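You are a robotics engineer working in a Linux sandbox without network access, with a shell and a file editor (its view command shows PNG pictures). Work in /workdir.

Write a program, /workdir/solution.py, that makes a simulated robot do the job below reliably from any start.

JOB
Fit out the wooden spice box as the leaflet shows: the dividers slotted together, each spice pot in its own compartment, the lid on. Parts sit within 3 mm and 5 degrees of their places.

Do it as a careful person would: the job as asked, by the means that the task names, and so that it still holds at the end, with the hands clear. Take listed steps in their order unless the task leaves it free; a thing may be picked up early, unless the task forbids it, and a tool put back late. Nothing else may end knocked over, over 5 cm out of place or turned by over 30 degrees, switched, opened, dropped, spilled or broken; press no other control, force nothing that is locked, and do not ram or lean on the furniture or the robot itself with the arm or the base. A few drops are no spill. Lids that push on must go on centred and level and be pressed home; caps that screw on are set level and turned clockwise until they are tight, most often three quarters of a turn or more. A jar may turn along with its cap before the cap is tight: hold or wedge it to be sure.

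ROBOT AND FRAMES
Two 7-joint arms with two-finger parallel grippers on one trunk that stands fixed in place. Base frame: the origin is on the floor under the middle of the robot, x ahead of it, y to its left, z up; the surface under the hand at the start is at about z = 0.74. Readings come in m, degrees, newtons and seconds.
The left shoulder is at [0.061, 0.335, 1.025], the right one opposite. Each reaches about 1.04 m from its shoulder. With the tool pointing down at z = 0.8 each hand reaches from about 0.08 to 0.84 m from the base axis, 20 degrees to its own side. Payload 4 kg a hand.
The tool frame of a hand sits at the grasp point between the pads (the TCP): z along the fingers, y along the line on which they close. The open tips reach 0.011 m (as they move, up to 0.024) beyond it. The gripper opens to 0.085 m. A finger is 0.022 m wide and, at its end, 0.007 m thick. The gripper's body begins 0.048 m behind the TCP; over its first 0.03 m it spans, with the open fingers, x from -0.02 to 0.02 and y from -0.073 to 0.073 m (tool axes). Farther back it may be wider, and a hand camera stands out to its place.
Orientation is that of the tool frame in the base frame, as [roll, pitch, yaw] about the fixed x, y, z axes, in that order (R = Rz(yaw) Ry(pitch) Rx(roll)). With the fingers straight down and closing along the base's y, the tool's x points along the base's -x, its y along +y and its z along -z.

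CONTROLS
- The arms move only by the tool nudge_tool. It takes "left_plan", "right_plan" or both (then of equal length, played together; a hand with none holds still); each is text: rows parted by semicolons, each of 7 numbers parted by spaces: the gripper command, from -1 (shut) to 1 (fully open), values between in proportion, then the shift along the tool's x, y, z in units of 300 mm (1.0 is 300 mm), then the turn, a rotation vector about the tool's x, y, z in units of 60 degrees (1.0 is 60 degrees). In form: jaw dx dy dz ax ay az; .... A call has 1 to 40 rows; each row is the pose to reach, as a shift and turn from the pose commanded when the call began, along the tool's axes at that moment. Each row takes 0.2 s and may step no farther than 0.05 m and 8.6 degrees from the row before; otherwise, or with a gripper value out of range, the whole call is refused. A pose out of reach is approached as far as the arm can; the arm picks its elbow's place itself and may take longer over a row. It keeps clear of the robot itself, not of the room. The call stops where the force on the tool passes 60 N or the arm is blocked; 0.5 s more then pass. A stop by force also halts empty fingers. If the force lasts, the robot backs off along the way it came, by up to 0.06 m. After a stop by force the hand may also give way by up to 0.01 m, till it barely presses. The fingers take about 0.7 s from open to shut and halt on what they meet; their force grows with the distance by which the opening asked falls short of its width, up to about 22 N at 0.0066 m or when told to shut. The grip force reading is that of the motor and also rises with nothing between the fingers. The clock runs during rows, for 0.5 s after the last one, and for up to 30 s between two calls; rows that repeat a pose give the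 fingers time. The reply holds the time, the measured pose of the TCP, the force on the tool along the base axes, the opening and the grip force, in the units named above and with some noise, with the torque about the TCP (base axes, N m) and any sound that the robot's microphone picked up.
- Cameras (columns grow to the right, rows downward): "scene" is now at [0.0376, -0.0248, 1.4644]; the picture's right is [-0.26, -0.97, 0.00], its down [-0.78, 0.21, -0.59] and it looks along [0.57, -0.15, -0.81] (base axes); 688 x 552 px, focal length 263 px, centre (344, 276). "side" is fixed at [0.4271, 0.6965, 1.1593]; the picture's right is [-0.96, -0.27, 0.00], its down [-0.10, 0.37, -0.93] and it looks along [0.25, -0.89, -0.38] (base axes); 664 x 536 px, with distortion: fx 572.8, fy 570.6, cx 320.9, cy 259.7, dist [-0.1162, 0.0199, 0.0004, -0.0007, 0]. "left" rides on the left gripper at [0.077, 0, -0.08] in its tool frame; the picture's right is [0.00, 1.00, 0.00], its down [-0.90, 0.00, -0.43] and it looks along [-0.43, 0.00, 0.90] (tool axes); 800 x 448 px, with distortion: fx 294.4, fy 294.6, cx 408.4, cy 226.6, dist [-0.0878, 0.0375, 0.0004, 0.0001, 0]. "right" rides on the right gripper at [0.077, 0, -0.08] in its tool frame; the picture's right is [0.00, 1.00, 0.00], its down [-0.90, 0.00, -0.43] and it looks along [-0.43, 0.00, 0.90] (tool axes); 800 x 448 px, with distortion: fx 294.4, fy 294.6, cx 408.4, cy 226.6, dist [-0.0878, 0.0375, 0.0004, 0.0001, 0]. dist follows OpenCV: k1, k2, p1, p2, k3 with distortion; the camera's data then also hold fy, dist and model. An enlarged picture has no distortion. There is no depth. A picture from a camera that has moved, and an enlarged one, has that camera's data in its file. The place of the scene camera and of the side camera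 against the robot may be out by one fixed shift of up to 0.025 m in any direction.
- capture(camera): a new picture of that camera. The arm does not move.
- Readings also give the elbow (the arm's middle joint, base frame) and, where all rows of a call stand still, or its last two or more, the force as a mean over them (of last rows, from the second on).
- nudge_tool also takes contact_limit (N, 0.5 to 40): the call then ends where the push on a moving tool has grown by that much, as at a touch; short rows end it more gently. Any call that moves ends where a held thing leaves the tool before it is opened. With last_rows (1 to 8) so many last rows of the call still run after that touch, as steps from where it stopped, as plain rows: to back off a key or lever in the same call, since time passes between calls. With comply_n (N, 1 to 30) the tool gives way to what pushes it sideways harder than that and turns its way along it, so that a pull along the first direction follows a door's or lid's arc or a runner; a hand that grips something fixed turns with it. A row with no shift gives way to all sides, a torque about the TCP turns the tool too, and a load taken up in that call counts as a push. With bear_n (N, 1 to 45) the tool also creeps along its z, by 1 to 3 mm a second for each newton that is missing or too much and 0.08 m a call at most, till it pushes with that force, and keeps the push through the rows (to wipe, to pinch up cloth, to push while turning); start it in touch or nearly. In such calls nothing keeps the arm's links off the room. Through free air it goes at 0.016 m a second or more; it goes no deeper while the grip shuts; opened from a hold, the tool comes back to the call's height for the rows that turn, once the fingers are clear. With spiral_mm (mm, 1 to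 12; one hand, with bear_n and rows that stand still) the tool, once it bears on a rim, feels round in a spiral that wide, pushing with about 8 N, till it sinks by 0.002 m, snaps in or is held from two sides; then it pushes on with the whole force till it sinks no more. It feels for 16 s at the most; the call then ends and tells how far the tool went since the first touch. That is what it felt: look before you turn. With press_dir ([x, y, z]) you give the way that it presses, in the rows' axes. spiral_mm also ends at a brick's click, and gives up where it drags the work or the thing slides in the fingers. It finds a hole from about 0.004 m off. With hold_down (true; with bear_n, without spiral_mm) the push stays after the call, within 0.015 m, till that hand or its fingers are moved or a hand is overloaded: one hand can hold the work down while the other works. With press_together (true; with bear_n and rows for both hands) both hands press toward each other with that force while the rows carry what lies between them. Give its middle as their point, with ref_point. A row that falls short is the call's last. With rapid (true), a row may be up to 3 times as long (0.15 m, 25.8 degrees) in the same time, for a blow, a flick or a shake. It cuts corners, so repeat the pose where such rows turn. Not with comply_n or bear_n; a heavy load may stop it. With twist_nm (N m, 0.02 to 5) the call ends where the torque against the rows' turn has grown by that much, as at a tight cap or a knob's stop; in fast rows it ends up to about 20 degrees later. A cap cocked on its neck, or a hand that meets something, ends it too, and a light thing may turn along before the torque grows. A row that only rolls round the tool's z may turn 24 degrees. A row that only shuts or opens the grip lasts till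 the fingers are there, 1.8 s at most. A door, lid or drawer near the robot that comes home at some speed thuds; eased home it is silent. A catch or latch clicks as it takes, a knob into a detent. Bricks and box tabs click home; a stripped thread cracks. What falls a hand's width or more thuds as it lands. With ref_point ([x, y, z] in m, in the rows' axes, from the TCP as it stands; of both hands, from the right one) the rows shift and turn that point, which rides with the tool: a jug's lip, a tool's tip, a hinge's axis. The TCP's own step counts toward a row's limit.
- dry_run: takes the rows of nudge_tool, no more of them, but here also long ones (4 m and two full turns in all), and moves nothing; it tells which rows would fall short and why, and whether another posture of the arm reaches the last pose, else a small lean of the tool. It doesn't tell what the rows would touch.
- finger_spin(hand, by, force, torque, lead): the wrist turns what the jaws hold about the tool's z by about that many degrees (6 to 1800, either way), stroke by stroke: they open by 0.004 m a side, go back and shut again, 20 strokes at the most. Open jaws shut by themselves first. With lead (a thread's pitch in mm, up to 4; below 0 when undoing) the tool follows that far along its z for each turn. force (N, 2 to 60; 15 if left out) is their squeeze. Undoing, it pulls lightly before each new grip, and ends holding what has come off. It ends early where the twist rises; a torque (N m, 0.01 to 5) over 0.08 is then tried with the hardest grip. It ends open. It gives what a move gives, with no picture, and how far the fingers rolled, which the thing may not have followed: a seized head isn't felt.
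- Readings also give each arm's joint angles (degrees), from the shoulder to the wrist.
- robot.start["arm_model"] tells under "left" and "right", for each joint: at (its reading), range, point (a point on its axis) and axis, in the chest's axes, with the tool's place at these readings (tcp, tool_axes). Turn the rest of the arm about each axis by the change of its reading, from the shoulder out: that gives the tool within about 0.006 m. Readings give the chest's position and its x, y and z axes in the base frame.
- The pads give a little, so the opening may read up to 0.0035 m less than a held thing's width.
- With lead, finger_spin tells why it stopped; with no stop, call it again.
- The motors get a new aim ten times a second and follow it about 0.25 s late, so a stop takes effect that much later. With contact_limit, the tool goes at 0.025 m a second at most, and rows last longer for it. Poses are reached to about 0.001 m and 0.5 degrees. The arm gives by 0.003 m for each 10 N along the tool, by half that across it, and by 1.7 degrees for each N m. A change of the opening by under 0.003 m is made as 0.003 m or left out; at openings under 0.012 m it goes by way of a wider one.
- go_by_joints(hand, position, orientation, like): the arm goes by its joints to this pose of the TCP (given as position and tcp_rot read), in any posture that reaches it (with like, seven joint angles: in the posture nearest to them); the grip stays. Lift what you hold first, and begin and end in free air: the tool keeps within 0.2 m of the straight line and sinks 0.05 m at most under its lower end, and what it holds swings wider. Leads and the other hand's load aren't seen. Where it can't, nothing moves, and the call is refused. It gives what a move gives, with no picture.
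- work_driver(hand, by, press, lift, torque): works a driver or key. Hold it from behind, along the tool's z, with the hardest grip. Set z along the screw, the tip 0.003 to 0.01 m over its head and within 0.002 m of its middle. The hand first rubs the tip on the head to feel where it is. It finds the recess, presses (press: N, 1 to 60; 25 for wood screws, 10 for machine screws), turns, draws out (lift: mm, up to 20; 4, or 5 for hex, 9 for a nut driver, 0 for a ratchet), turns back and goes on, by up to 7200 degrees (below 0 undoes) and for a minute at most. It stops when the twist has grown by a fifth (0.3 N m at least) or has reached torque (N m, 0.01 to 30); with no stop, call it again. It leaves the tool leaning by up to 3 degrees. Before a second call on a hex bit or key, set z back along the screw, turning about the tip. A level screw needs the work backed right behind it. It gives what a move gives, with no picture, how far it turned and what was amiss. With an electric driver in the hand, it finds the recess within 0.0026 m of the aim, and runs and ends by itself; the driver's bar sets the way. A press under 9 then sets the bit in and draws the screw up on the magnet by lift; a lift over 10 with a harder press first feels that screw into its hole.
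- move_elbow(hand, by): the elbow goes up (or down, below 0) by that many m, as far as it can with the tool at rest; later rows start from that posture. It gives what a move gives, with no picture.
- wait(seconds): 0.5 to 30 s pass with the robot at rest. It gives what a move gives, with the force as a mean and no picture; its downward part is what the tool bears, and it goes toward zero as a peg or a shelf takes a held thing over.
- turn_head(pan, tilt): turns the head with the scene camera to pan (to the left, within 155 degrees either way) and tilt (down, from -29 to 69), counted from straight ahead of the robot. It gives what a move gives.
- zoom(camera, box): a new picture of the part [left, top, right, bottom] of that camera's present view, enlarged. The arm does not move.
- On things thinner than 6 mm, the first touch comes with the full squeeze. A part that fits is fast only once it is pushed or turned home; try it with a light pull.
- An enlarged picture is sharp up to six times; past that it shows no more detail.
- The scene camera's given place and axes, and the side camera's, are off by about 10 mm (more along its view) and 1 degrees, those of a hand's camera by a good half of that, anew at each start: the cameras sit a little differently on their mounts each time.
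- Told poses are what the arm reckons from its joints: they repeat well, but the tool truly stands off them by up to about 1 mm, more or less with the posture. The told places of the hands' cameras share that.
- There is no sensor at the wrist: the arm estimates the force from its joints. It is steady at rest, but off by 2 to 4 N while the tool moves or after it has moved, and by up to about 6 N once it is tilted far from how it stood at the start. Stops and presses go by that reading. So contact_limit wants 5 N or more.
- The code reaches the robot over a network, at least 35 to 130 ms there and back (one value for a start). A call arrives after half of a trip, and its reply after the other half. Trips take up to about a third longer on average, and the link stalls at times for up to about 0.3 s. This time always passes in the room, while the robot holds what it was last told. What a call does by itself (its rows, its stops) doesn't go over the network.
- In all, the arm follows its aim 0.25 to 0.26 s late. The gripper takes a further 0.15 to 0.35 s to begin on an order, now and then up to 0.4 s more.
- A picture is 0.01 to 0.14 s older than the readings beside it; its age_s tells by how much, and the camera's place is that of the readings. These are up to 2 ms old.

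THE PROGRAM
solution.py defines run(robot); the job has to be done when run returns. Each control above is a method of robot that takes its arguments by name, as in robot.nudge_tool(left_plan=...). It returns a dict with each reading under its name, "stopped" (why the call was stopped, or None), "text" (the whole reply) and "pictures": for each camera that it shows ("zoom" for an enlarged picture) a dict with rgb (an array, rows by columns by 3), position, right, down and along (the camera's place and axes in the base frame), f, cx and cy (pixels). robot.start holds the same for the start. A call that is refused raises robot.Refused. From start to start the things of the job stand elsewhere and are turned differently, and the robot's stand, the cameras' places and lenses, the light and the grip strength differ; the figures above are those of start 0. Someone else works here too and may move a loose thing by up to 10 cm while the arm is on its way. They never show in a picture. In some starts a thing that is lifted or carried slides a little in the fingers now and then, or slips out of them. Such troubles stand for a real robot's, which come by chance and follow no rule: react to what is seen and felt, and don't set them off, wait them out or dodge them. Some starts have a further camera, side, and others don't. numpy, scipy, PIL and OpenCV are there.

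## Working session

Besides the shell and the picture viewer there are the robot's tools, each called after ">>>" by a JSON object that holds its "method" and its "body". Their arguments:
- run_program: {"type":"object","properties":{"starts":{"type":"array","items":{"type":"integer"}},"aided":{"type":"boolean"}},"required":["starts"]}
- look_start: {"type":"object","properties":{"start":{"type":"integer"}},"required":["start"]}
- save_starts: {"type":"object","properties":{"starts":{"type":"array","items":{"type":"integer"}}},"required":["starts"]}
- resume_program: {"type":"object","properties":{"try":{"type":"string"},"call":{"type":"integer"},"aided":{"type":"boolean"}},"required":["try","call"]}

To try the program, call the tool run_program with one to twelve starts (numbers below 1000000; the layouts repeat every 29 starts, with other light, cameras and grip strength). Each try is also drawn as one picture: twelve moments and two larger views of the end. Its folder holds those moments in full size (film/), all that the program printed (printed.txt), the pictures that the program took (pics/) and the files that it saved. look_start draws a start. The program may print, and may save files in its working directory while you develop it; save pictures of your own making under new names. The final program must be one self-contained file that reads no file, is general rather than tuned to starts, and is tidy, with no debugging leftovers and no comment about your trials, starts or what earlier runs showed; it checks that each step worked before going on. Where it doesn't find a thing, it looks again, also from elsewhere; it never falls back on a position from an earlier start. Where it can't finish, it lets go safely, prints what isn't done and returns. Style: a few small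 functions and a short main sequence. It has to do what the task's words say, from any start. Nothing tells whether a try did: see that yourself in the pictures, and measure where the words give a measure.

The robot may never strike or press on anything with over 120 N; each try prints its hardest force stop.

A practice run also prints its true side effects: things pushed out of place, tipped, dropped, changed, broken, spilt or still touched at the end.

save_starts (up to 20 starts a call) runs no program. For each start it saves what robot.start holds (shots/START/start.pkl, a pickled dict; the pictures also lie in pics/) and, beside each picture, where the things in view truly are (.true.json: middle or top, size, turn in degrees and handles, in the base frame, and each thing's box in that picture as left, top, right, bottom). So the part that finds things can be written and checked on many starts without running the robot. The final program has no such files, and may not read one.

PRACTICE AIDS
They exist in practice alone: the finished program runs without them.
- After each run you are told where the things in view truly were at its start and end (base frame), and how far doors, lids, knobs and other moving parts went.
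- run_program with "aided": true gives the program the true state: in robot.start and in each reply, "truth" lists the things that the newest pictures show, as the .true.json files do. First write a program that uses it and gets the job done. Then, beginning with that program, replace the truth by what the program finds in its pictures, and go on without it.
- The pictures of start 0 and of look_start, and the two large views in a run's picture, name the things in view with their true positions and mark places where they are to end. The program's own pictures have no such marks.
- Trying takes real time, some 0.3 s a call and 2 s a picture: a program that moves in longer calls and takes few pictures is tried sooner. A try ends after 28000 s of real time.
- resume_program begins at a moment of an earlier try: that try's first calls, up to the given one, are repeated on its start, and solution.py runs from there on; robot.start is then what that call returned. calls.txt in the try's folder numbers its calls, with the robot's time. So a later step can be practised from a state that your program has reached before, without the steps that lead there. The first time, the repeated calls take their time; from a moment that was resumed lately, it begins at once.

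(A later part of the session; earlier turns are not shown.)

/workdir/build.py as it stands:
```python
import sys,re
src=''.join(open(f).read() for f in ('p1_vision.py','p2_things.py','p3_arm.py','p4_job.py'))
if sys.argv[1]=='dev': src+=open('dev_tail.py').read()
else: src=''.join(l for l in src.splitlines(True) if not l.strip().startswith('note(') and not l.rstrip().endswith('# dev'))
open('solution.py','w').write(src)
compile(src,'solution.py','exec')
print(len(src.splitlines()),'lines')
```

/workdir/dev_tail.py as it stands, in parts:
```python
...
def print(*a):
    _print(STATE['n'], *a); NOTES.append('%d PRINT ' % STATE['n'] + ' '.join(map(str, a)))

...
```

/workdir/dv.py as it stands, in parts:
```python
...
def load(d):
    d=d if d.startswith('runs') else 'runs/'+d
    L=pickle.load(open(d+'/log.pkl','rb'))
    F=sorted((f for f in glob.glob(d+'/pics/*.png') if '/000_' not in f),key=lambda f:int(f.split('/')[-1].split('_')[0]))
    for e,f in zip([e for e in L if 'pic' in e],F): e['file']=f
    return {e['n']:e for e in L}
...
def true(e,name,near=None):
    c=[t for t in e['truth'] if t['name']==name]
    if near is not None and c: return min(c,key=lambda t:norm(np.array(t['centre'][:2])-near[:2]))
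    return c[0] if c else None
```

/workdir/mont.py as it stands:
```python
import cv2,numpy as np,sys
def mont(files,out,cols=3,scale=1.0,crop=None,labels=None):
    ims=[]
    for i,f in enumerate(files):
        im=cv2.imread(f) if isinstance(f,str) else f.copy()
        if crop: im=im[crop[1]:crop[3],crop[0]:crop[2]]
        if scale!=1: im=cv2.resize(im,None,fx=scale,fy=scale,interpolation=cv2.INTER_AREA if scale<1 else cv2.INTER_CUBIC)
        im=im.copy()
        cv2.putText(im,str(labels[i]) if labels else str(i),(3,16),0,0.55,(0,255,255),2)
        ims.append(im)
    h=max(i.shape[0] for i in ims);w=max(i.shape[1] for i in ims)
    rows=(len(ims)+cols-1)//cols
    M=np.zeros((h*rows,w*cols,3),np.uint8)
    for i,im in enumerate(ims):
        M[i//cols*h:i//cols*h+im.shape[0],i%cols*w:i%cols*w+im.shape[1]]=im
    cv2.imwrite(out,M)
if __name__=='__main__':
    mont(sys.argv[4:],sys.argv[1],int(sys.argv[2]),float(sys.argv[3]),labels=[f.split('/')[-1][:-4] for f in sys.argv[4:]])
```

```bash
cd /workdir && cat > nt.sh <<'E'
#!/bin/bash
# nt.sh run from to [exclude]
awk -v a=$2 -v b=$3 '$1>=a && $1<=b' runs/$1/notes.txt | grep -v "${4:-find_dividers}" | sed 's/slotted divider/div/; s/divider with its slots/div/; s/  */ /g' | cut -c1-165
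E
chmod +x nt.sh; ./nt.sh 011_start1 165 235; echo; ./nt.sh 011_start5 296 342 " pot [a-z ]*\["; echo; ./nt.sh 011_start5 440 500; python3 - <<'E'
from dv import *
L=load('011_start20')
for n in list(range(217,226))+list(range(270,278)):
    e=L[n];r=e['rep']
    if 'pic' in e: t=true(e,'slotted divider',e['tool'][:3,3]);print(n,e['tag'][-30:],t['centre'],t['tilt'],t['foot_top_z'],e['tool'][:3,3].round(4))
    else: print(n,e['tag'][-30:],r['left_position'],r['left_width'],r['left_grip_force'],r['left_wrist_force'])
E
```

```text
167 t192 m inspect STRIP [0.6639 0.0731 0.7845] y-1.1 0.76 1.00 [ 0.34 0.37 -2.15] ~div d[-1.1 1.1] y-1.0 t180 z0.787
167 t192 DONE div down [0.6639 0.0731 0.7845] y-1.1 [ 0.3 0.4 -2.2] ~div d[-1.1 1.1] y-1.0 t180 z0.787
180 t209 pot turmeric [ 0.7437 -0.2453 0.7767] y0.0 0.36 4 ~turmeric pot d[0.7 2.7] y35.0 t0 z0.791
180 t209 pot rock salt [ 0.7526 -0.1547 0.7767] y0.0 0.14 3 ~rock salt pot d[0.6 1.3] y137.0 t0 z0.791
180 t209 pot chilli [ 0.5688 -0.132 0.7767] y0.0 0.33 4 ~chilli pot d[-2.2 2. ] y-155.0 t0 z0.791
180 t209 pot mace [0.4598 0.082 0.7767] y0.0 0.26 3 ~mace pot d[-1.2 1. ] y79.0 t0 z0.791
180 t209 pot cardamom [ 0.5647 -0.2593 0.7767] y0.0 0.14 5 ~cardamom pot d[0.7 1.7] y81.0 t0 z0.791
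180 t209 pot coriander [ 0.6536 -0.2007 0.7767] y0.0 0.08 5 ~coriander pot d[-0.4 2.3] y-10.0 t0 z0.791
180 t209 pot cumin [ 0.3628 -0.206 0.7767] y0.0 0.20 3 ~cumin pot d[-0.2 1. ] y7.0 t0 z0.791
180 t209 pot salt [ 0.5971 -0.4353 0.7767] y0.0 0.13 3 ~salt pot d[0.1 2.7] y6.0 t0 z0.791
180 t209 pot mustard [ 0.6676 -0.3497 0.7767] y0.0 0.18 4 ~mustard pot d[-1.4 2.3] y79.0 t0 z0.791
182 t211 m inspect RINGS [ 0.7434 -0.2464 0.7767] y0.0 0.75 0.91 [-0.32 -1.15 0. ] ~turmeric pot d[0.4 1.6] y35.0 t0 z0.791
184 t213 m pick RINGS [ 0.7436 -0.2462 0.7767] y0.0 0.54 0.94 [0.16 0.28 0. ] ~turmeric pot d[0.6 1.8] y35.0 t0 z0.791
187 t215 m pick RINGS [ 0.7436 -0.246 0.7767] y0.0 0.53 0.99 [0.02 0.19 0. ] ~turmeric pot d[0.6 2. ] y35.0 t0 z0.791
190 t220 m pick RINGS NONE [ 0.7436 -0.246 0.7767] y0.0 0.33 0.57 ~turmeric pot d[0.6 1. ] y35.0 t0 z0.791
192 PRINT turmeric: the grip missed
204 t236 pot turmeric [ 0.7441 -0.2438 0.7767] y0.0 0.38 4 ~turmeric pot d[1.1 3.2] y35.0 t0 z0.791
204 t236 pot rock salt [ 0.7522 -0.1542 0.7767] y0.0 0.15 3 ~rock salt pot d[0.2 1.8] y137.0 t0 z0.791
204 t236 pot chilli [ 0.569 -0.1324 0.7767] y0.0 0.33 4 ~chilli pot d[-2. 1.6] y-155.0 t0 z0.791
204 t236 pot cardamom [ 0.5652 -0.2612 0.7767] y0.0 0.14 5 ~cardamom pot d[ 1.2 -0.2] y81.0 t0 z0.791
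204 t236 pot mace [0.46 0.0816 0.7767] y0.0 0.39 2 ~mace pot d[-1. 0.6] y79.0 t0 z0.791
204 t236 pot coriander [ 0.6532 -0.2002 0.7767] y0.0 0.08 5 ~coriander pot d[-0.8 2.8] y-10.0 t0 z0.791
204 t236 pot cumin [ 0.363 -0.2054 0.7767] y0.0 0.20 3 ~cumin pot d[0. 1.6] y7.0 t0 z0.791
204 t236 pot salt [ 0.597 -0.4344 0.7767] y0.0 0.13 3 ~salt pot d[0. 3.6] y6.0 t0 z0.791
204 t236 pot mustard [ 0.6682 -0.3502 0.7767] y0.0 0.18 4 ~mustard pot d[-0.8 1.8] y79.0 t0 z0.791
206 t238 m inspect RINGS [ 0.7435 -0.2451 0.7767] y0.0 0.73 0.87 [-0.56 -1.3 0. ] ~turmeric pot d[0.5 1.9] y35.0 t0 z0.791
209 t242 m pick RINGS [ 0.7437 -0.2451 0.7767] y0.0 0.54 1.00 [0.18 0.02 0. ] ~turmeric pot d[0.7 1.9] y35.0 t0 z0.791
211 t243 m pick RINGS [ 0.7438 -0.2449 0.7767] y0.0 0.54 0.96 [0.08 0.11 0. ] ~turmeric pot d[0.8 2.1] y35.0 t0 z0.791
214 t247 m pick RINGS [ 0.7438 -0.2446 0.7767] y0.0 0.34 0.92 [-0. 0.31 0. ] ~turmeric pot d[0.8 1.4] y35.0 t0 z0.791
217 t252 m check_hold RINGS [0.7309 0.1041 0.8587] y13.6 0.36 0.90 [0.01 0.05 0.13] ~turmeric pot d[-0.1 2.1] y49.0 t0 z0.873
217 t252 hold [0.7309 0.1041 0.8587] y13.6 [ 0.02 0.05 0.13 0. 0. -0. ] ~turmeric pot d[-0.1 2.1] y49.0 t0 z0.873
217 t252 m measure_box BOX [0.6638 0.0405 0.8083] y-0.9 0.40 0.98 [0.89 0.81 0.56] ~spice box d[0.8 1.5] y-91.0 t0 z0.808
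219 t254 entry [0.7304 0.1051 0.8479] y14.1 [-0.5 -0.3 25.2 -2.8 -0.2 0.6] ~turmeric pot d[-0.6 3.1] y49.0 t0 z0.873
220 t259 seat [0.7309 0.1056 0.7857] y14.1 [ 0.1 0.1 -0.2 -1.5 -3.8 -0.4] ~turmeric pot d[-0.1 3.6] y49.0 t0 z0.873
224 t264 m inspect RINGS [0.7307 0.1047 0.786 ] y14.1 0.70 0.88 [-0.1 -0.77 0. ] ~turmeric pot d[-0.3 1.7] y50.0 t0 z0.8
224 t264 DONE turmeric [0.7307 0.1047 0.786 ] y14.1 [-0.1 -0.8 0. ] ~turmeric pot d[-0.3 1.7] y50.0 t0 z0.8
226 t266 m inspect RINGS [ 0.571 -0.1323 0.7767] y0.0 0.76 0.83 [1.93 0.05 0. ] ~chilli pot d[-0. 1.7] y-155.0 t0 z0.791
228 t268 m pick RINGS [ 0.5709 -0.1324 0.7767] y0.0 0.54 0.96 [-0.02 -0.09 0. ] ~chilli pot d[-0.1 1.6] y-155.0 t0 z0.791
232 t272 m pick RINGS [ 0.571 -0.1324 0.7767] y0.0 0.53 0.95 [0.01 0.08 0. ] ~chilli pot d[-0. 1.6] y-155.0 t0 z0.791
235 t276 m pick RINGS [ 0.571 -0.1319 0.7767] y0.0 0.36 1.00 [0.07 0.48 0. ] ~chilli pot d[0. 1.1] y-155.0 t0 z0.791

304 STOP stopped in row 7 (right hand): the held thing left the tool; the commanded pose is now the measured one
306 PRINT mustard: the right arm stopped: stopped in row 7 (right hand): the held thing left the tool; the commanded pose is now the measured one
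336 STOP stopped in row 7 (right hand): the held thing left the tool; the commanded pose is now the measured one
338 PRINT mustard: the right arm stopped: stopped in row 7 (right hand): the held thing left the tool; the commanded pose is now the measured one

442 t550 m pick LID_RIM [0.8366 0.268 0.7546] y-4.8 0.58 1.00 [ 0.13 -0.18 0. ] ~glazed lid d[ 0.6 -0. ] y-95.0 t0 z0.776
444 t551 m pick LID_RIM [0.8366 0.268 0.7546] y-4.8 0.58 1.00 [0.05 0.05 0. ] ~glazed lid d[0.6 0. ] y-95.0 t0 z0.776
447 t556 m pick LID_RIM [0.8367 0.2684 0.7546] y-4.8 0.60 1.00 [0.12 0.33 0. ] ~glazed lid d[ 0.7 -0.6] y-95.0 t0 z0.776
452 t564 m check_hold LID_RIM [0.6342 0.0087 0.8381] y1.3 0.45 0.79 [-2.2 2.52 0.4 ] ~glazed lid d[-0.8 1.7] y-89.0 t0 z0.856
452 t564 hold [0.6342 0.0087 0.8381] y1.3 [-2.15 2.56 0.4 2.56 -3.99 1.81] ~glazed lid d[-0.8 1.7] y-89.0 t0 z0.856
453 t565 entry [0.637 0.0063 0.8258] y1.3 [-0. 0.2 -5.7 1.4 -2.1 -2.2] ~spice box d[-0. 0.3] y-89.0 t0 z0.808
454 t566 seat [0.637 0.0062 0.8251] y1.3 [ 0. 0.1 8.3 1.9 -0.4 -2.2] ~spice box d[0. 0.2] y-89.0 t0 z0.808
454 t566 trouble it does not go home [0.6341 0.0047 0.8518] y-13.7 ~glazed lid d[-0.9 -2.3] y-89.0 t0 z0.856
464 PRINT lid: it does not go home
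468 t590 cand [0.8369 0.2682 0.7547] y-7.0 0.60 ~glazed lid d[ 1.9 -0.8] y-95.0 t0 z0.776
470 t593 m measure_box BOX [0.6373 0.0052 0.8082] y1.4 0.63 1.00 [ 0.66 -1.76 0.12] ~spice box d[ 0.3 -0.8] y-89.0 t0 z0.808
473 t597 m inspect LID_RIM [0.8366 0.2687 0.7548] y-4.6 0.71 1.00 [-0.31 0.43 0.14] ~glazed lid d[ 1.6 -0.3] y-95.0 t0 z0.776
476 t600 m pick LID_RIM [0.8365 0.2687 0.7548] y-4.6 0.58 1.00 [-0.1 0.06 0. ] ~glazed lid d[ 1.5 -0.3] y-95.0 t0 z0.776
483 t607 m pick LID_RIM [0.8365 0.2687 0.7548] y-4.6 0.58 1.00 [-0. -0.02 0. ] ~glazed lid d[ 1.5 -0.3] y-95.0 t0 z0.776
486 t612 m pick LID_RIM [0.8366 0.2691 0.7548] y-4.6 0.60 1.00 [0.15 0.37 0. ] ~glazed lid d[0.6 0.1] y-95.0 t0 z0.776
491 t620 m check_hold LID_RIM [0.6376 0.0063 0.8376] y1.6 0.60 1.00 [-0.01 0.19 0.03] ~spice box d[0.6 0.3] y-89.0 t0 z0.808
491 t620 hold [0.6376 0.0063 0.8376] y1.6 [-0. 0.19 0.03 -2.65 -1.4 -0.59] ~spice box d[0.6 0.3] y-89.0 t0 z0.808
492 t621 entry [0.6373 0.0054 0.8262] y1.5 [-0. 0.2 -5.4 -0.5 -3.1 2.3] ~spice box d[ 0.3 -0.6] y-89.0 t0 z0.808
493 t623 seat [0.6379 0.0052 0.8168] y1.5 [ 0.5 -0. -0.1 -1.6 -1. 1.5] ~spice box d[ 0.9 -0.8] y-89.0 t0 z0.808
497 t627 m inspect LID_RIM [0.6376 0.0044 0.8169] y1.4 0.65 1.00 [ 0.26 -0.82 0.01] ~glazed lid d[ 0.6 -0.6] y-89.0 t0 z0.838
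497 t627 DONE lid [0.6376 0.0044 0.8169] y1.4 [ 0.3 -0.8 0. ] ~glazed lid d[ 0.6 -0.6] y-89.0 t0 z0.838
497 PRINT The spice box is fitted out.
217 stall/transfer/pick/lower/move [0.421, 0.2095, 0.7909] 0.02 0.0 [0.0, -0.7, -0.2]
218 transfer/pick/set_fingers/move [0.4217, 0.21, 0.7912] 0.006 21.2 [-0.5, -0.1, -1.2]
219 run/install/transfer/pick/look [0.422, 0.204, 0.77] 180 [0.751, 0.789] [0.4219 0.2099 0.7911]
220 run/install/transfer/pick/look [0.422, 0.204, 0.77] 180 [0.751, 0.789] [0.4219 0.2099 0.7911]
221 stall/transfer/put/travel/move [0.4222, 0.2098, 0.8638] 0.006 21.2 [-1.3, 0.3, -1.9]
222 stall/transfer/put/travel/move [0.5826, -0.0591, 0.8628] 0.006 20.5 [-1.7, 0.6, -1.6]
223 l/transfer/put/check_hold/look [0.588, -0.059, 0.837] 180 [0.817, 0.856] [ 0.5827 -0.0595  0.8627]
224 l/transfer/put/check_hold/look [0.588, -0.059, 0.837] 180 [0.817, 0.856] [ 0.5827 -0.0594  0.8626]
225 /transfer/put_back/travel/move [0.5828, -0.0592, 0.8996] 0.006 20.8 [-2.0, -0.8, -1.8]
270 stall/transfer/pick/lower/move [0.4211, 0.2102, 0.7917] 0.0204 0.2 [0.5, -0.4, 1.0]
271 transfer/pick/set_fingers/move [0.4211, 0.2103, 0.7918] 0.006 21.5 [0.0, -0.6, 0.6]
272 run/install/transfer/pick/look [0.422, 0.205, 0.77] 180 [0.751, 0.789] [0.4215 0.2102 0.7917]
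273 run/install/transfer/pick/look [0.422, 0.205, 0.77] 180 [0.751, 0.789] [0.4215 0.2102 0.7917]
274 stall/transfer/put/travel/move [0.421, 0.2106, 0.8644] 0.006 20.8 [-1.5, 0.4, -1.7]
275 stall/transfer/put/travel/move [0.5822, -0.0598, 0.8649] 0.006 21.6 [-1.3, 0.2, -2.0]
276 l/transfer/put/check_hold/look [0.588, -0.06, 0.841] 180 [0.822, 0.86] [ 0.5821 -0.06    0.8645]
277 l/transfer/put/check_hold/look [0.588, -0.06, 0.841] 180 [0.822, 0.86] [ 0.5821 -0.0599  0.8644]
```

```bash
cd /workdir && wc -l p*.py dev_tail.py build.py && cat p1_vision.py p2_things.py
```

```text
  204 p1_vision.py
   75 p2_things.py
  126 p3_arm.py
  292 p4_job.py
   68 dev_tail.py
    7 build.py
  772 total
"""Fits out the spice box as its leaflet shows: dividers, pots, lid."""
from collections import namedtuple

import cv2
import numpy as np
from numpy.linalg import inv, norm
from scipy.ndimage import gaussian_filter1d
from scipy.optimize import linear_sum_assignment
from scipy.spatial.transform import Rotation

UP = np.array([0.0, 0.0, 1.0])


# ---------------------------------------------------------------- poses (4 x 4, metres and degrees)

def matrix(axes, position):
    out = np.eye(4)
    out[:3, :3], out[:3, 3] = axes, position
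    return out


def pose(x=0.0, y=0.0, z=0.0, yaw=0.0):
    return matrix(Rotation.from_euler("z", yaw, degrees=True).as_matrix(), [x, y, z])


def from_twist(twist):
    return matrix(Rotation.from_rotvec(twist[3:]).as_matrix(), twist[:3])


def to_twist(place):
    return np.r_[place[:3, 3], Rotation.from_matrix(place[:3, :3]).as_rotvec()]


def carry(place, points):
    return points @ place[:3, :3].T + place[:3, 3]


def at_height(place, z):
    return pose(z=z - place[2, 3]) @ place


def yaw_of(place):
    return np.degrees(np.arctan2(place[1, 0], place[0, 0]))


def tilt_of(place):
    return np.degrees(np.arccos(min(place[2, 2], 1.0)))


def apart(a, b):
    """Distance between two places, seen from above."""
    return norm(a[:2, 3] - b[:2, 3])


def wrap(angle, period):
    return (angle + period / 2) % period - period / 2


# ---------------------------------------------------------------- outlines: rows of point, outward normal, by-hue flag

def line(x, y, z, nx, ny, by_hue=0):
    return np.column_stack(np.broadcast_arrays(x, y, z, nx, ny, 0, by_hue)).astype(float)


def moved(outline, place):
    return np.column_stack([carry(place, outline[:, :3]), outline[:, 3:6] @ place[:3, :3].T, outline[:, 6]])


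def square(half, z=0.0):
    side = line(half, np.linspace(0.005 - half, half - 0.005, 60), z, 1, 0)
    return np.vstack([moved(side, pose(yaw=yaw)) for yaw in (0, 90, 180, 270)])


def circle(radius, z=0.0):
    angle = np.linspace(0, 2 * np.pi, 72, endpoint=False)
    return line(radius * np.cos(angle), radius * np.sin(angle), z, np.cos(angle), np.sin(angle))


def strip(side_points, end_points):
    half = np.vstack([line(np.linspace(-0.094, 0.094, side_points), 0.003, 0, 0, 1),
                      line(0.0995, np.linspace(-0.0015, 0.0015, end_points), -0.0037, 1, 0, by_hue=1)])
    return np.vstack([half, moved(half, pose(yaw=180))])


# ---------------------------------------------------------------- seeing

def camera_pose(picture):
    axes = np.column_stack([picture["right"], picture["down"], picture["along"]])
    return matrix(Rotation.from_matrix(axes).as_matrix(), picture["position"])


class View:
    """A hand camera's picture that tells the colour of any point of the room."""

    def __init__(self, picture, camera, tool, width):
        self.rgb = cv2.GaussianBlur(picture["rgb"].astype(np.float32), (0, 0), 0.6)
        self.camera, self.tool, self.width = camera, tool, width
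        self.focal = np.array([picture["f"], picture.get("fy", picture["f"])])
        self.centre = np.array([picture["cx"], picture["cy"]]) - 0.5
        self.lens = picture.get("dist", [0] * 5)

    def pixels(self, points):
        local = carry(inv(self.camera), points)
        x, y = np.moveaxis(np.clip(local[..., :2] / np.maximum(local[..., 2:], 1e-3), -3, 3), -1, 0)
        k1, k2, p1, p2, k3 = self.lens
        r = x * x + y * y
        gain = 1 + r * (k1 + r * (k2 + r * k3))
        return self.centre + self.focal * np.stack([x * gain + 2 * p1 * x * y + p2 * (r + 2 * x * x),
                                                    y * gain + 2 * p2 * x * y + p1 * (r + 2 * y * y)], -1)

    def behind_fingers(self, points):
        eye = carry(inv(self.tool), self.camera[:3, 3])
        ray = carry(inv(self.tool), points) - eye
        hit = eye + ray * (0.015 - eye[0]) / np.minimum(ray[..., :1], -1e-6)
        y, z = np.abs(hit[..., 1]) - self.width / 2, hit[..., 2]
        outer = np.interp(z, [-0.055, -0.018, -0.012, 0.02], [0.058, 0.036, 0.019, 0.012])
        return (z < 0.02) & (y < outer) & ((y > -0.17 * self.width - 0.001) | (z < -0.045))

    def colours(self, points):
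        """RGB at a grid (rows x columns x 3) of points; NaN where they are out of sight."""
        out = cv2.remap(self.rgb, self.pixels(points).astype(np.float32), None, cv2.INTER_LINEAR,
                        borderValue=(np.nan,) * 3)
        out[self.behind_fingers(points)] = np.nan
        return out


def search(view, shape, around, reach, yaws, cell, count=1):
    """The places within reach of `around`, at its height, where a shape's outline fits best, with their scores."""
    size = int(norm(shape.outline[:, :2], axis=1).max() / cell) + 2
    span = cell * np.arange(-int(reach / cell) - size, int(reach / cell) + size + 1)
    xs, ys = around[0, 3] + span, around[1, 3] + span
    plan = view.colours(np.stack(np.broadcast_arrays(xs[:, None], ys, around[2, 3]), -1))
    plan = np.log(plan + 25 if shape.tint is None else np.maximum(plan @ shape.tint, 0) + 25)
    slope = np.nan_to_num(cv2.Sobel(plan, -1, 0, 1) + 1j * cv2.Sobel(plan, -1, 1, 0))
    if shape.tint is None:
        power, field = 2, (slope ** 2).sum(2) / ((np.abs(slope) ** 2).sum(2) + 0.1)
    else:
        power, field = 1, shape.outward * slope / np.sqrt(np.abs(slope) ** 2 + 0.3)
    scores = []
    for yaw in yaws:
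        turned = moved(shape.outline, pose(yaw=yaw))
        kernel = np.zeros((2 * size + 1,) * 2, complex)
        np.add.at(kernel, tuple(np.rint(turned[:, :2] / cell).astype(int).T + size),
                  (turned[:, 3] + 1j * turned[:, 4]) ** power / len(turned))
        scores.append(sum(cv2.filter2D(part(field), -1, part(kernel).copy())
                          for part in (np.real, np.imag))[size:-size, size:-size])
    best, turn, found = np.max(scores, 0), np.argmax(scores, 0), []
    for _ in range(count):
        i, j = np.unravel_index(best.argmax(), best.shape)
        found.append((pose(xs[i + size], ys[j + size], around[2, 3], yaws[turn[i, j]]), best[i, j]))
        cv2.circle(best, (int(j), int(i)), int(0.048 / cell), -1, -1)
    return found


def edges(view, outline, reach):
    """For the outline's points in sight: the normal of the sight plane through the edge seen near each,
    how far that plane lies from the point, and a weight that is zero where there is no edge."""
    points, normals = outline[:, :3], outline[:, 3:6]
    eye = view.camera[:3, 3]
    step = 0.5 * np.median((points - eye) @ view.camera[:3, 2]) / view.focal[0]
    n = max(int(reach / step), 3) + 4
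    profile = view.colours(points[:, None] + step * np.arange(-n, n + 1)[:, None] * normals[:, None])
    seen = np.isfinite(profile).all((1, 2))
    points, normals, by_hue, profile = points[seen], normals[seen], outline[seen, 6], profile[seen]
    slope = gaussian_filter1d(profile, 1.2, axis=1, order=1)
    inside = profile[:, :1] / (norm(profile[:, :1], axis=2, keepdims=True) + 1)
    slope -= 0.75 * by_hue[:, None, None] * (slope * inside).sum(2, keepdims=True) * inside
    strength = norm(slope, axis=2)
    k = strength[:, 3:-3].argmax(1) + 3
    before, peak, after = (strength[np.arange(len(k)), k + d] for d in (-1, 0, 1))
    offset = step * (k - n + np.clip(0.5 * (before - after) / np.minimum(before - 2 * peak + after, -1e-6), -1, 1))
    planes = np.cross(points + offset[:, None] * normals - eye, np.cross(UP, normals))
    planes /= norm(planes, axis=1, keepdims=True)
    found = (peak > 1.2) & (peak >= np.maximum(before, after))
    return points, planes, offset * (planes * normals).sum(1), found * (0.0003 / step) ** 2


def levers(points, planes, frame):
    """How a small twist of a frame moves points that ride with it toward the planes."""
    local = planes @ frame[:3, :3]
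    return np.hstack([local, np.cross(carry(inv(frame), points), local)])


def fit(views, outline, place, slack, reaches=(0.003, 0.0015, 0.001), mount_slack=np.zeros(6)):
    """Moves a place, by about its slack (a twist), till the outline lies on the edges in the views.
    With mount_slack the cameras' common error is found too. Returns the place, the share of the
    outline in sight that fits, and that error."""
    scale, first, state = np.r_[slack, mount_slack], [view.camera for view in views], np.zeros(12)
    for reach in reaches:
        now, rows = place @ from_twist(scale[:6] * state[:6]), []
        for view, camera in zip(views, first):
            view.camera = camera @ from_twist(scale[6:] * state[6:])
            points, planes, gaps, trust = edges(view, moved(outline, now), reach)
            rows.append(np.column_stack([levers(points, planes, now), -levers(points, planes, view.camera),
                                         gaps, trust]))
        rows = np.vstack(rows)
        gains, gaps, trust = rows[:, :12] * scale, rows[:, 12], rows[:, 13]
        change = np.zeros(12)
        for spread in np.geomspace(reach, max(reach / 6, 0.0002), 8):
            weights = trust / (spread ** 2 + (gaps - gains @ change) ** 2)
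            change = np.linalg.solve(gains.T * weights @ gains + np.eye(12), gains.T * weights @ gaps - state)
        state += change
    share = ((trust > 0) & (np.abs(gaps - gains @ change) < 0.0006)).sum() / max(len(rows), len(outline) / 5)
    return place @ from_twist(scale[:6] * state[:6]), share, from_twist(scale[6:] * state[6:])


# ---------------------------------------------------------------- the things of the job

# tint: the mix of R, G, B in which the edges show (None: any change of colour); outward: +1 if it rises outward.
Shape = namedtuple("Shape", "outline tint outward period")
DARK_WOOD, LIGHT_WOOD = np.float32([0, 0.4, 0.6]), np.float32([1, 0, -1])
BOX = Shape(square(0.108), DARK_WOOD, 1, 90)
LID_RIM = Shape(square(0.108), DARK_WOOD, 1, 90)
LID_FRAME = Shape(np.vstack([square(0.108), square(0.090) * [1, 1, 1, -1, -1, 1, 1]]), DARK_WOOD, 1, 90)
STRIP = Shape(strip(40, 25), LIGHT_WOOD, -1, 180)
RINGS = Shape(np.vstack([circle(0.0237), circle(0.0259)]), None, 0, 5)
RACK_PITCH = 0.034
RACK = Shape(np.vstack([moved(strip(60, 15), pose(y=RACK_PITCH * (k - 1.5))) for k in range(4)]), LIGHT_WOOD, -1, 180)

FLAT = np.array([0.005, 0.005, 0, 0, 0, 0.03])
LEVEL = np.array([0.005, 0.005, 0.003, 0, 0, 0.03])
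FREE = np.array([0.005, 0.005, 0.003, 0.03, 0.03, 0.03])

# A part's origin is the middle of its outline. rest: its height as laid out; hang: how far the part reaches below it;
# grip: the height of the fingers' lowest corner over it; grip_period: the hand may take it every so many degrees.
Part = namedtuple("Part", "shape rest hang grip grip_period opening width slack")
TABLE, RIM, PITCH = 0.740, 0.808, 0.066
DIVIDER = Part(STRIP, 0.789, 0.038, -0.023, 180, 0.020, 0.006, FLAT)
POT = Part(RINGS, 0.7767, 0.0367, 0.0015, 5, 0.026, 0.013, LEVEL)
LID = Part(LID_RIM, 0.7547, 0.0147, 0.002, 5, 0.036, 0.022, FREE)

# Places in the box, from the middle of its rim, in the leaflet's order. Pots go with the colour of their spice.
LOWER_PLACES = [pose(x, 0, -0.021, -90) for x in (PITCH / 2, -PITCH / 2)]
UPPER_PLACES = [pose(0, y, -0.021, 0) for y in (-PITCH / 2, PITCH / 2)]
SPICES = {"turmeric": (0.96, 0.71, 0.06), "chilli": (0.60, 0.20, 0.12), "coriander": (0.81, 0.69, 0.45),
          "cardamom": (0.42, 0.54, 0.24), "salt": (0.97, 0.98, 0.98), "mustard": (0.24, 0.22, 0.19),
          "cumin": (0.46, 0.34, 0.23), "rock salt": (1.00, 0.67, 0.72), "mace": (0.82, 0.40, 0.13)}
POT_PLACES = {name: pose(PITCH * (1 - k // 3), PITCH * (1 - k % 3), -0.0223) for k, name in enumerate(SPICES)}
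LID_PLACE = pose(z=0.0087)


class Trouble(Exception):
    """A step did not work."""


def measure(views, shape, guess, reach=0.012, slack=FLAT):
    """The place of a thing that stands level near a guessed place, or None if the views don't show it there."""
    round_ = shape is RINGS
    yaws = yaw_of(guess) + (np.zeros(1) if round_ else np.arange(-5, 5.1, 1.0))
    (place, score), = search(views[0], shape, guess, reach, yaws, 0.0005 if round_ else 0.001)
    place = place @ pose(yaw=-yaw_of(guess)) @ matrix(guess[:3, :3], 0)
    place, share, _ = fit(views, shape.outline, place, slack * [1, 1, 1, 1, 1, not round_],
                          (0.001, 0.001) if round_ else (0.003, 0.0015, 0.001))
    return place if score > 0.25 and share > 0.6 else None


def slot_mark(view, place):
    """How plainly a divider's top edge is broken where its slots lie."""
    along = np.arange(-0.012, 0.0121, 0.001)
    points = np.stack(np.broadcast_arrays(np.array([[-PITCH / 2], [PITCH / 2]]) + along, 0, 0), -1)
    tone = np.log(view.colours(carry(place, points)) + 10)
    ramp = np.linspace(tone[:, :3].mean(1), tone[:, -3:].mean(1), len(along), axis=1)
    return np.nan_to_num(norm(tone - ramp, axis=2).mean(1)).max()


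def spice_misfits(view, place):
    """How unlike each spice the top of a pot looks, taken against the white of the table."""
    def mean_of(points, low, high):
        colours = view.colours(points).reshape(-1, 3)
        colours = colours[np.isfinite(colours[:, 0])]
        return colours[np.argsort(colours.min(1))][int(low * len(colours)):int(high * len(colours)) + 1].mean(0)

    def tone(colour):
        r, g, b = np.log(np.asarray(colour) + 0.1).T
        return np.stack([r - g, 0.7 * (g - b), 0.2 * (r + g + b)], -1)

    top = mean_of(carry(place, np.stack([circle(r)[:, :3] for r in (0.011, 0.014, 0.017, 0.02)])), 0.1, 0.5)
    white = mean_of(carry(place, np.stack([circle(r)[:, :3] for r in np.arange(0.04, 0.2, 0.02)])), 0.6, 0.9)
    return norm(tone(top / white) - tone(list(SPICES.values())), axis=1)
```

```bash
cd /workdir && cat p3_arm.py
```

```text
# ---------------------------------------------------------------- the arms

FINGERS, WRIST = 0.0235, 0.333  # from the finger tips back to the TCP, and to the wrist
CLEAR = 0.90                    # a height of the TCP at which the fingers pass over all things of the job
FRONT = 0.76                    # the leaflet stands behind this x
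SMALLEST_STEPS = np.repeat([0.001, np.radians(0.5)], 3)
LEANS = np.arange(26, 44)
TURNS = np.arange(0, 360, 5)


def hand(x, y, z, heading, lean):
    """The tool pose with the finger tips at a point, leaning forward toward the heading."""
    axes = Rotation.from_euler("ZYX", [heading, -lean, 180], degrees=True).as_matrix()
    return matrix(axes, np.array([x, y, z]) - FINGERS * axes[:, 2])


class Arm:
    def __init__(self, robot, side, home):
        self.robot, self.side, self.home = robot, side, home
        self.opening = 0.085
        self.read(robot.start)
        self.camera_to_tool = []  # as told with each picture
        self.trim = np.eye(4)     # from the camera's told pose to its true one

    def read(self, reply):
        turn = Rotation.from_euler("xyz", reply[self.side + "_tcp_rot"], degrees=True)
        self.tool = matrix(turn.as_matrix(), reply[self.side + "_position"])
        self.width = reply[self.side + "_width"]
        return reply.get("stopped")

    def unfold(self):
        """Swings the hand round to its home, with the camera in front."""
        angles = Rotation.from_matrix(self.home[:3, :3]).as_euler("xyz", degrees=True)
        self.read(self.robot.go_by_joints(hand=self.side, position=self.home[:3, 3].tolist(),
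                                          orientation=angles.tolist(), like=[0, 0, 0, 110, 0, 50, 0]))

    def move(self, goal, step=0.04, **options):
        """Goes straight to a pose. Tells whether it ended at a touch, if contact_limit is given."""
        twist = to_twist(inv(self.tool) @ goal)
        count = int(max(norm(twist[:3]) / step, norm(twist[3:]) / 0.13)) + 1
        shares = np.minimum(np.arange(1, count + 3) / count, 1)
        rows = ["%.4f " % (self.opening / 0.0425 - 1) + " ".join("%.5f" % value for value in row)
                for row in np.outer(shares, twist / np.repeat([0.3, np.pi / 3], 3))]
        stopped = self.read(self.robot.nudge_tool(**{self.side + "_plan": "; ".join(rows)}, **options))
        if stopped and not (options and "as was asked" in stopped):
            raise Trouble(f"the {self.side} arm stopped: {stopped}")
        return bool(stopped)

    def set_fingers(self, opening):
        self.opening = opening
        self.move(self.tool)

    def lower(self, depth, force):
        return self.move(pose(z=-depth) @ self.tool, step=0.004, contact_limit=force)

    def settle(self, goal, rider=np.eye(4)):
        """Brings a frame that rides with the tool as near to a pose as the arm's smallest steps allow."""
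        self.move(goal @ inv(rider), step=0.015)
        for _ in range(6):
            now = self.tool @ rider
            error = np.r_[(goal - now)[:3, 3], to_twist(goal @ inv(now))[3:]] / SMALLEST_STEPS
            steps = from_twist(np.where(np.abs(error) > 0.55, error, 0) * SMALLEST_STEPS)
            if np.abs(error).max() <= 0.55:
                return
            self.move(matrix(steps[:3, :3] @ self.tool[:3, :3], steps[:3, 3] + self.tool[:3, 3]))

    def travel(self, goal, front=FRONT):
        """Goes to a pose over the things on the table; sideways only before the line x = front."""
        if self.tool[2, 3] < min(goal[2, 3], CLEAR) - 0.005:
            self.move(at_height(self.tool, min(goal[2, 3], CLEAR)), step=0.02)
        if abs(self.tool[1, 3] - goal[1, 3]) > 0.05:
            for end in (self.tool, goal):
                if end[0, 3] > front:
                    self.move(pose(x=front - end[0, 3]) @ end)
        self.move(goal)

    def park(self):
        if norm((self.tool - self.home)[:3, 3]) > 0.01:
            self.travel(self.home)

    def view_of(self, reply, name):
        picture = reply["pictures"][name]
        told = camera_pose(picture)
        self.camera_to_tool.append(to_twist(inv(told) @ self.tool))
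        return View(picture, told @ self.trim, told @ from_twist(np.mean(self.camera_to_tool, 0)), self.width)

    def look(self, details=()):
        """A picture of the hand's camera, and an enlarged one of each of the given points that it shows."""
        views = [self.view_of(self.robot.capture(camera=self.side), self.side)]
        corner = np.array(views[0].rgb.shape[1::-1]) - (160, 90)
        for point in details:
            if np.isfinite(views[0].colours(point[None, None])).all():
                left, top = np.clip(views[0].pixels(point) - (80, 45), 0, corner).astype(int).tolist()
                reply = self.robot.zoom(camera=self.side, box=[left, top, left + 160, top + 90])
                views.append(self.view_of(reply, "zoom"))
        return views

    def strain(self, place, headings):
        """How awkward it is to take something at a place, for each lean (rows) and heading (columns)."""
        right = self.side == "right"
        headings, leans = wrap(headings, 360), LEANS[:, None]
        h, l = np.radians(headings), np.radians(leans)
        x = place[0, 3] - WRIST * np.sin(l) * np.cos(h) - 0.061
        y = place[1, 3] - WRIST * np.sin(l) * np.sin(h) - (-0.335 if right else 0.335)
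        z = WRIST * np.cos(l) - 1.025
        swing = headings - np.degrees(np.arctan2(y, x))
        limits = [norm([x, y, 0 * x + z + 0.88], axis=0) - 0.70, 0.31 - norm([x, y, 0 * x + z + 0.77], axis=0),
                  0.14 - x, (np.abs(headings + (25 if right else 45)) - (75 if right else 87)) / 500]
        if right:  # a wall runs along this side: keep the elbow and the camera in
            limits += [0.0019 * np.maximum(swing + 45, 0) - 0.6 * y - 0.045,
                       (place[1, 3] < -0.36) * (33 - leans) / 500]
        return (200 * sum(np.maximum(limit, 0) for limit in limits)
                + ((swing + 25 * right) / 90) ** 2 + (leans - LEANS[0]) / 30)


def plan_grasp(arm, part, source, goal):
    """The easiest way to carry a part: its strain, the tool's pose on the part, and the part's turn at the goal."""
    first, last = yaw_of(source) + TURNS, yaw_of(goal) + TURNS
    allowed = (TURNS[:, None] % part.grip_period == 0) & ((TURNS[:, None] - TURNS) % part.shape.period == 0)
    cost = (arm.strain(source, first)[:, :, None] + arm.strain(goal, last)[:, None]
            + np.where(allowed, (wrap(first[:, None] - last, 360) / 120) ** 2, np.inf))
    lean, start, end = np.unravel_index(cost.argmin(), cost.shape)
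    tips = part.grip + 0.011 * np.sin(np.radians(LEANS[lean]))
    return cost.min(), pose(yaw=TURNS[start]) @ hand(0.005, 0, tips, 0, LEANS[lean]), pose(yaw=TURNS[end] - TURNS[start])
```

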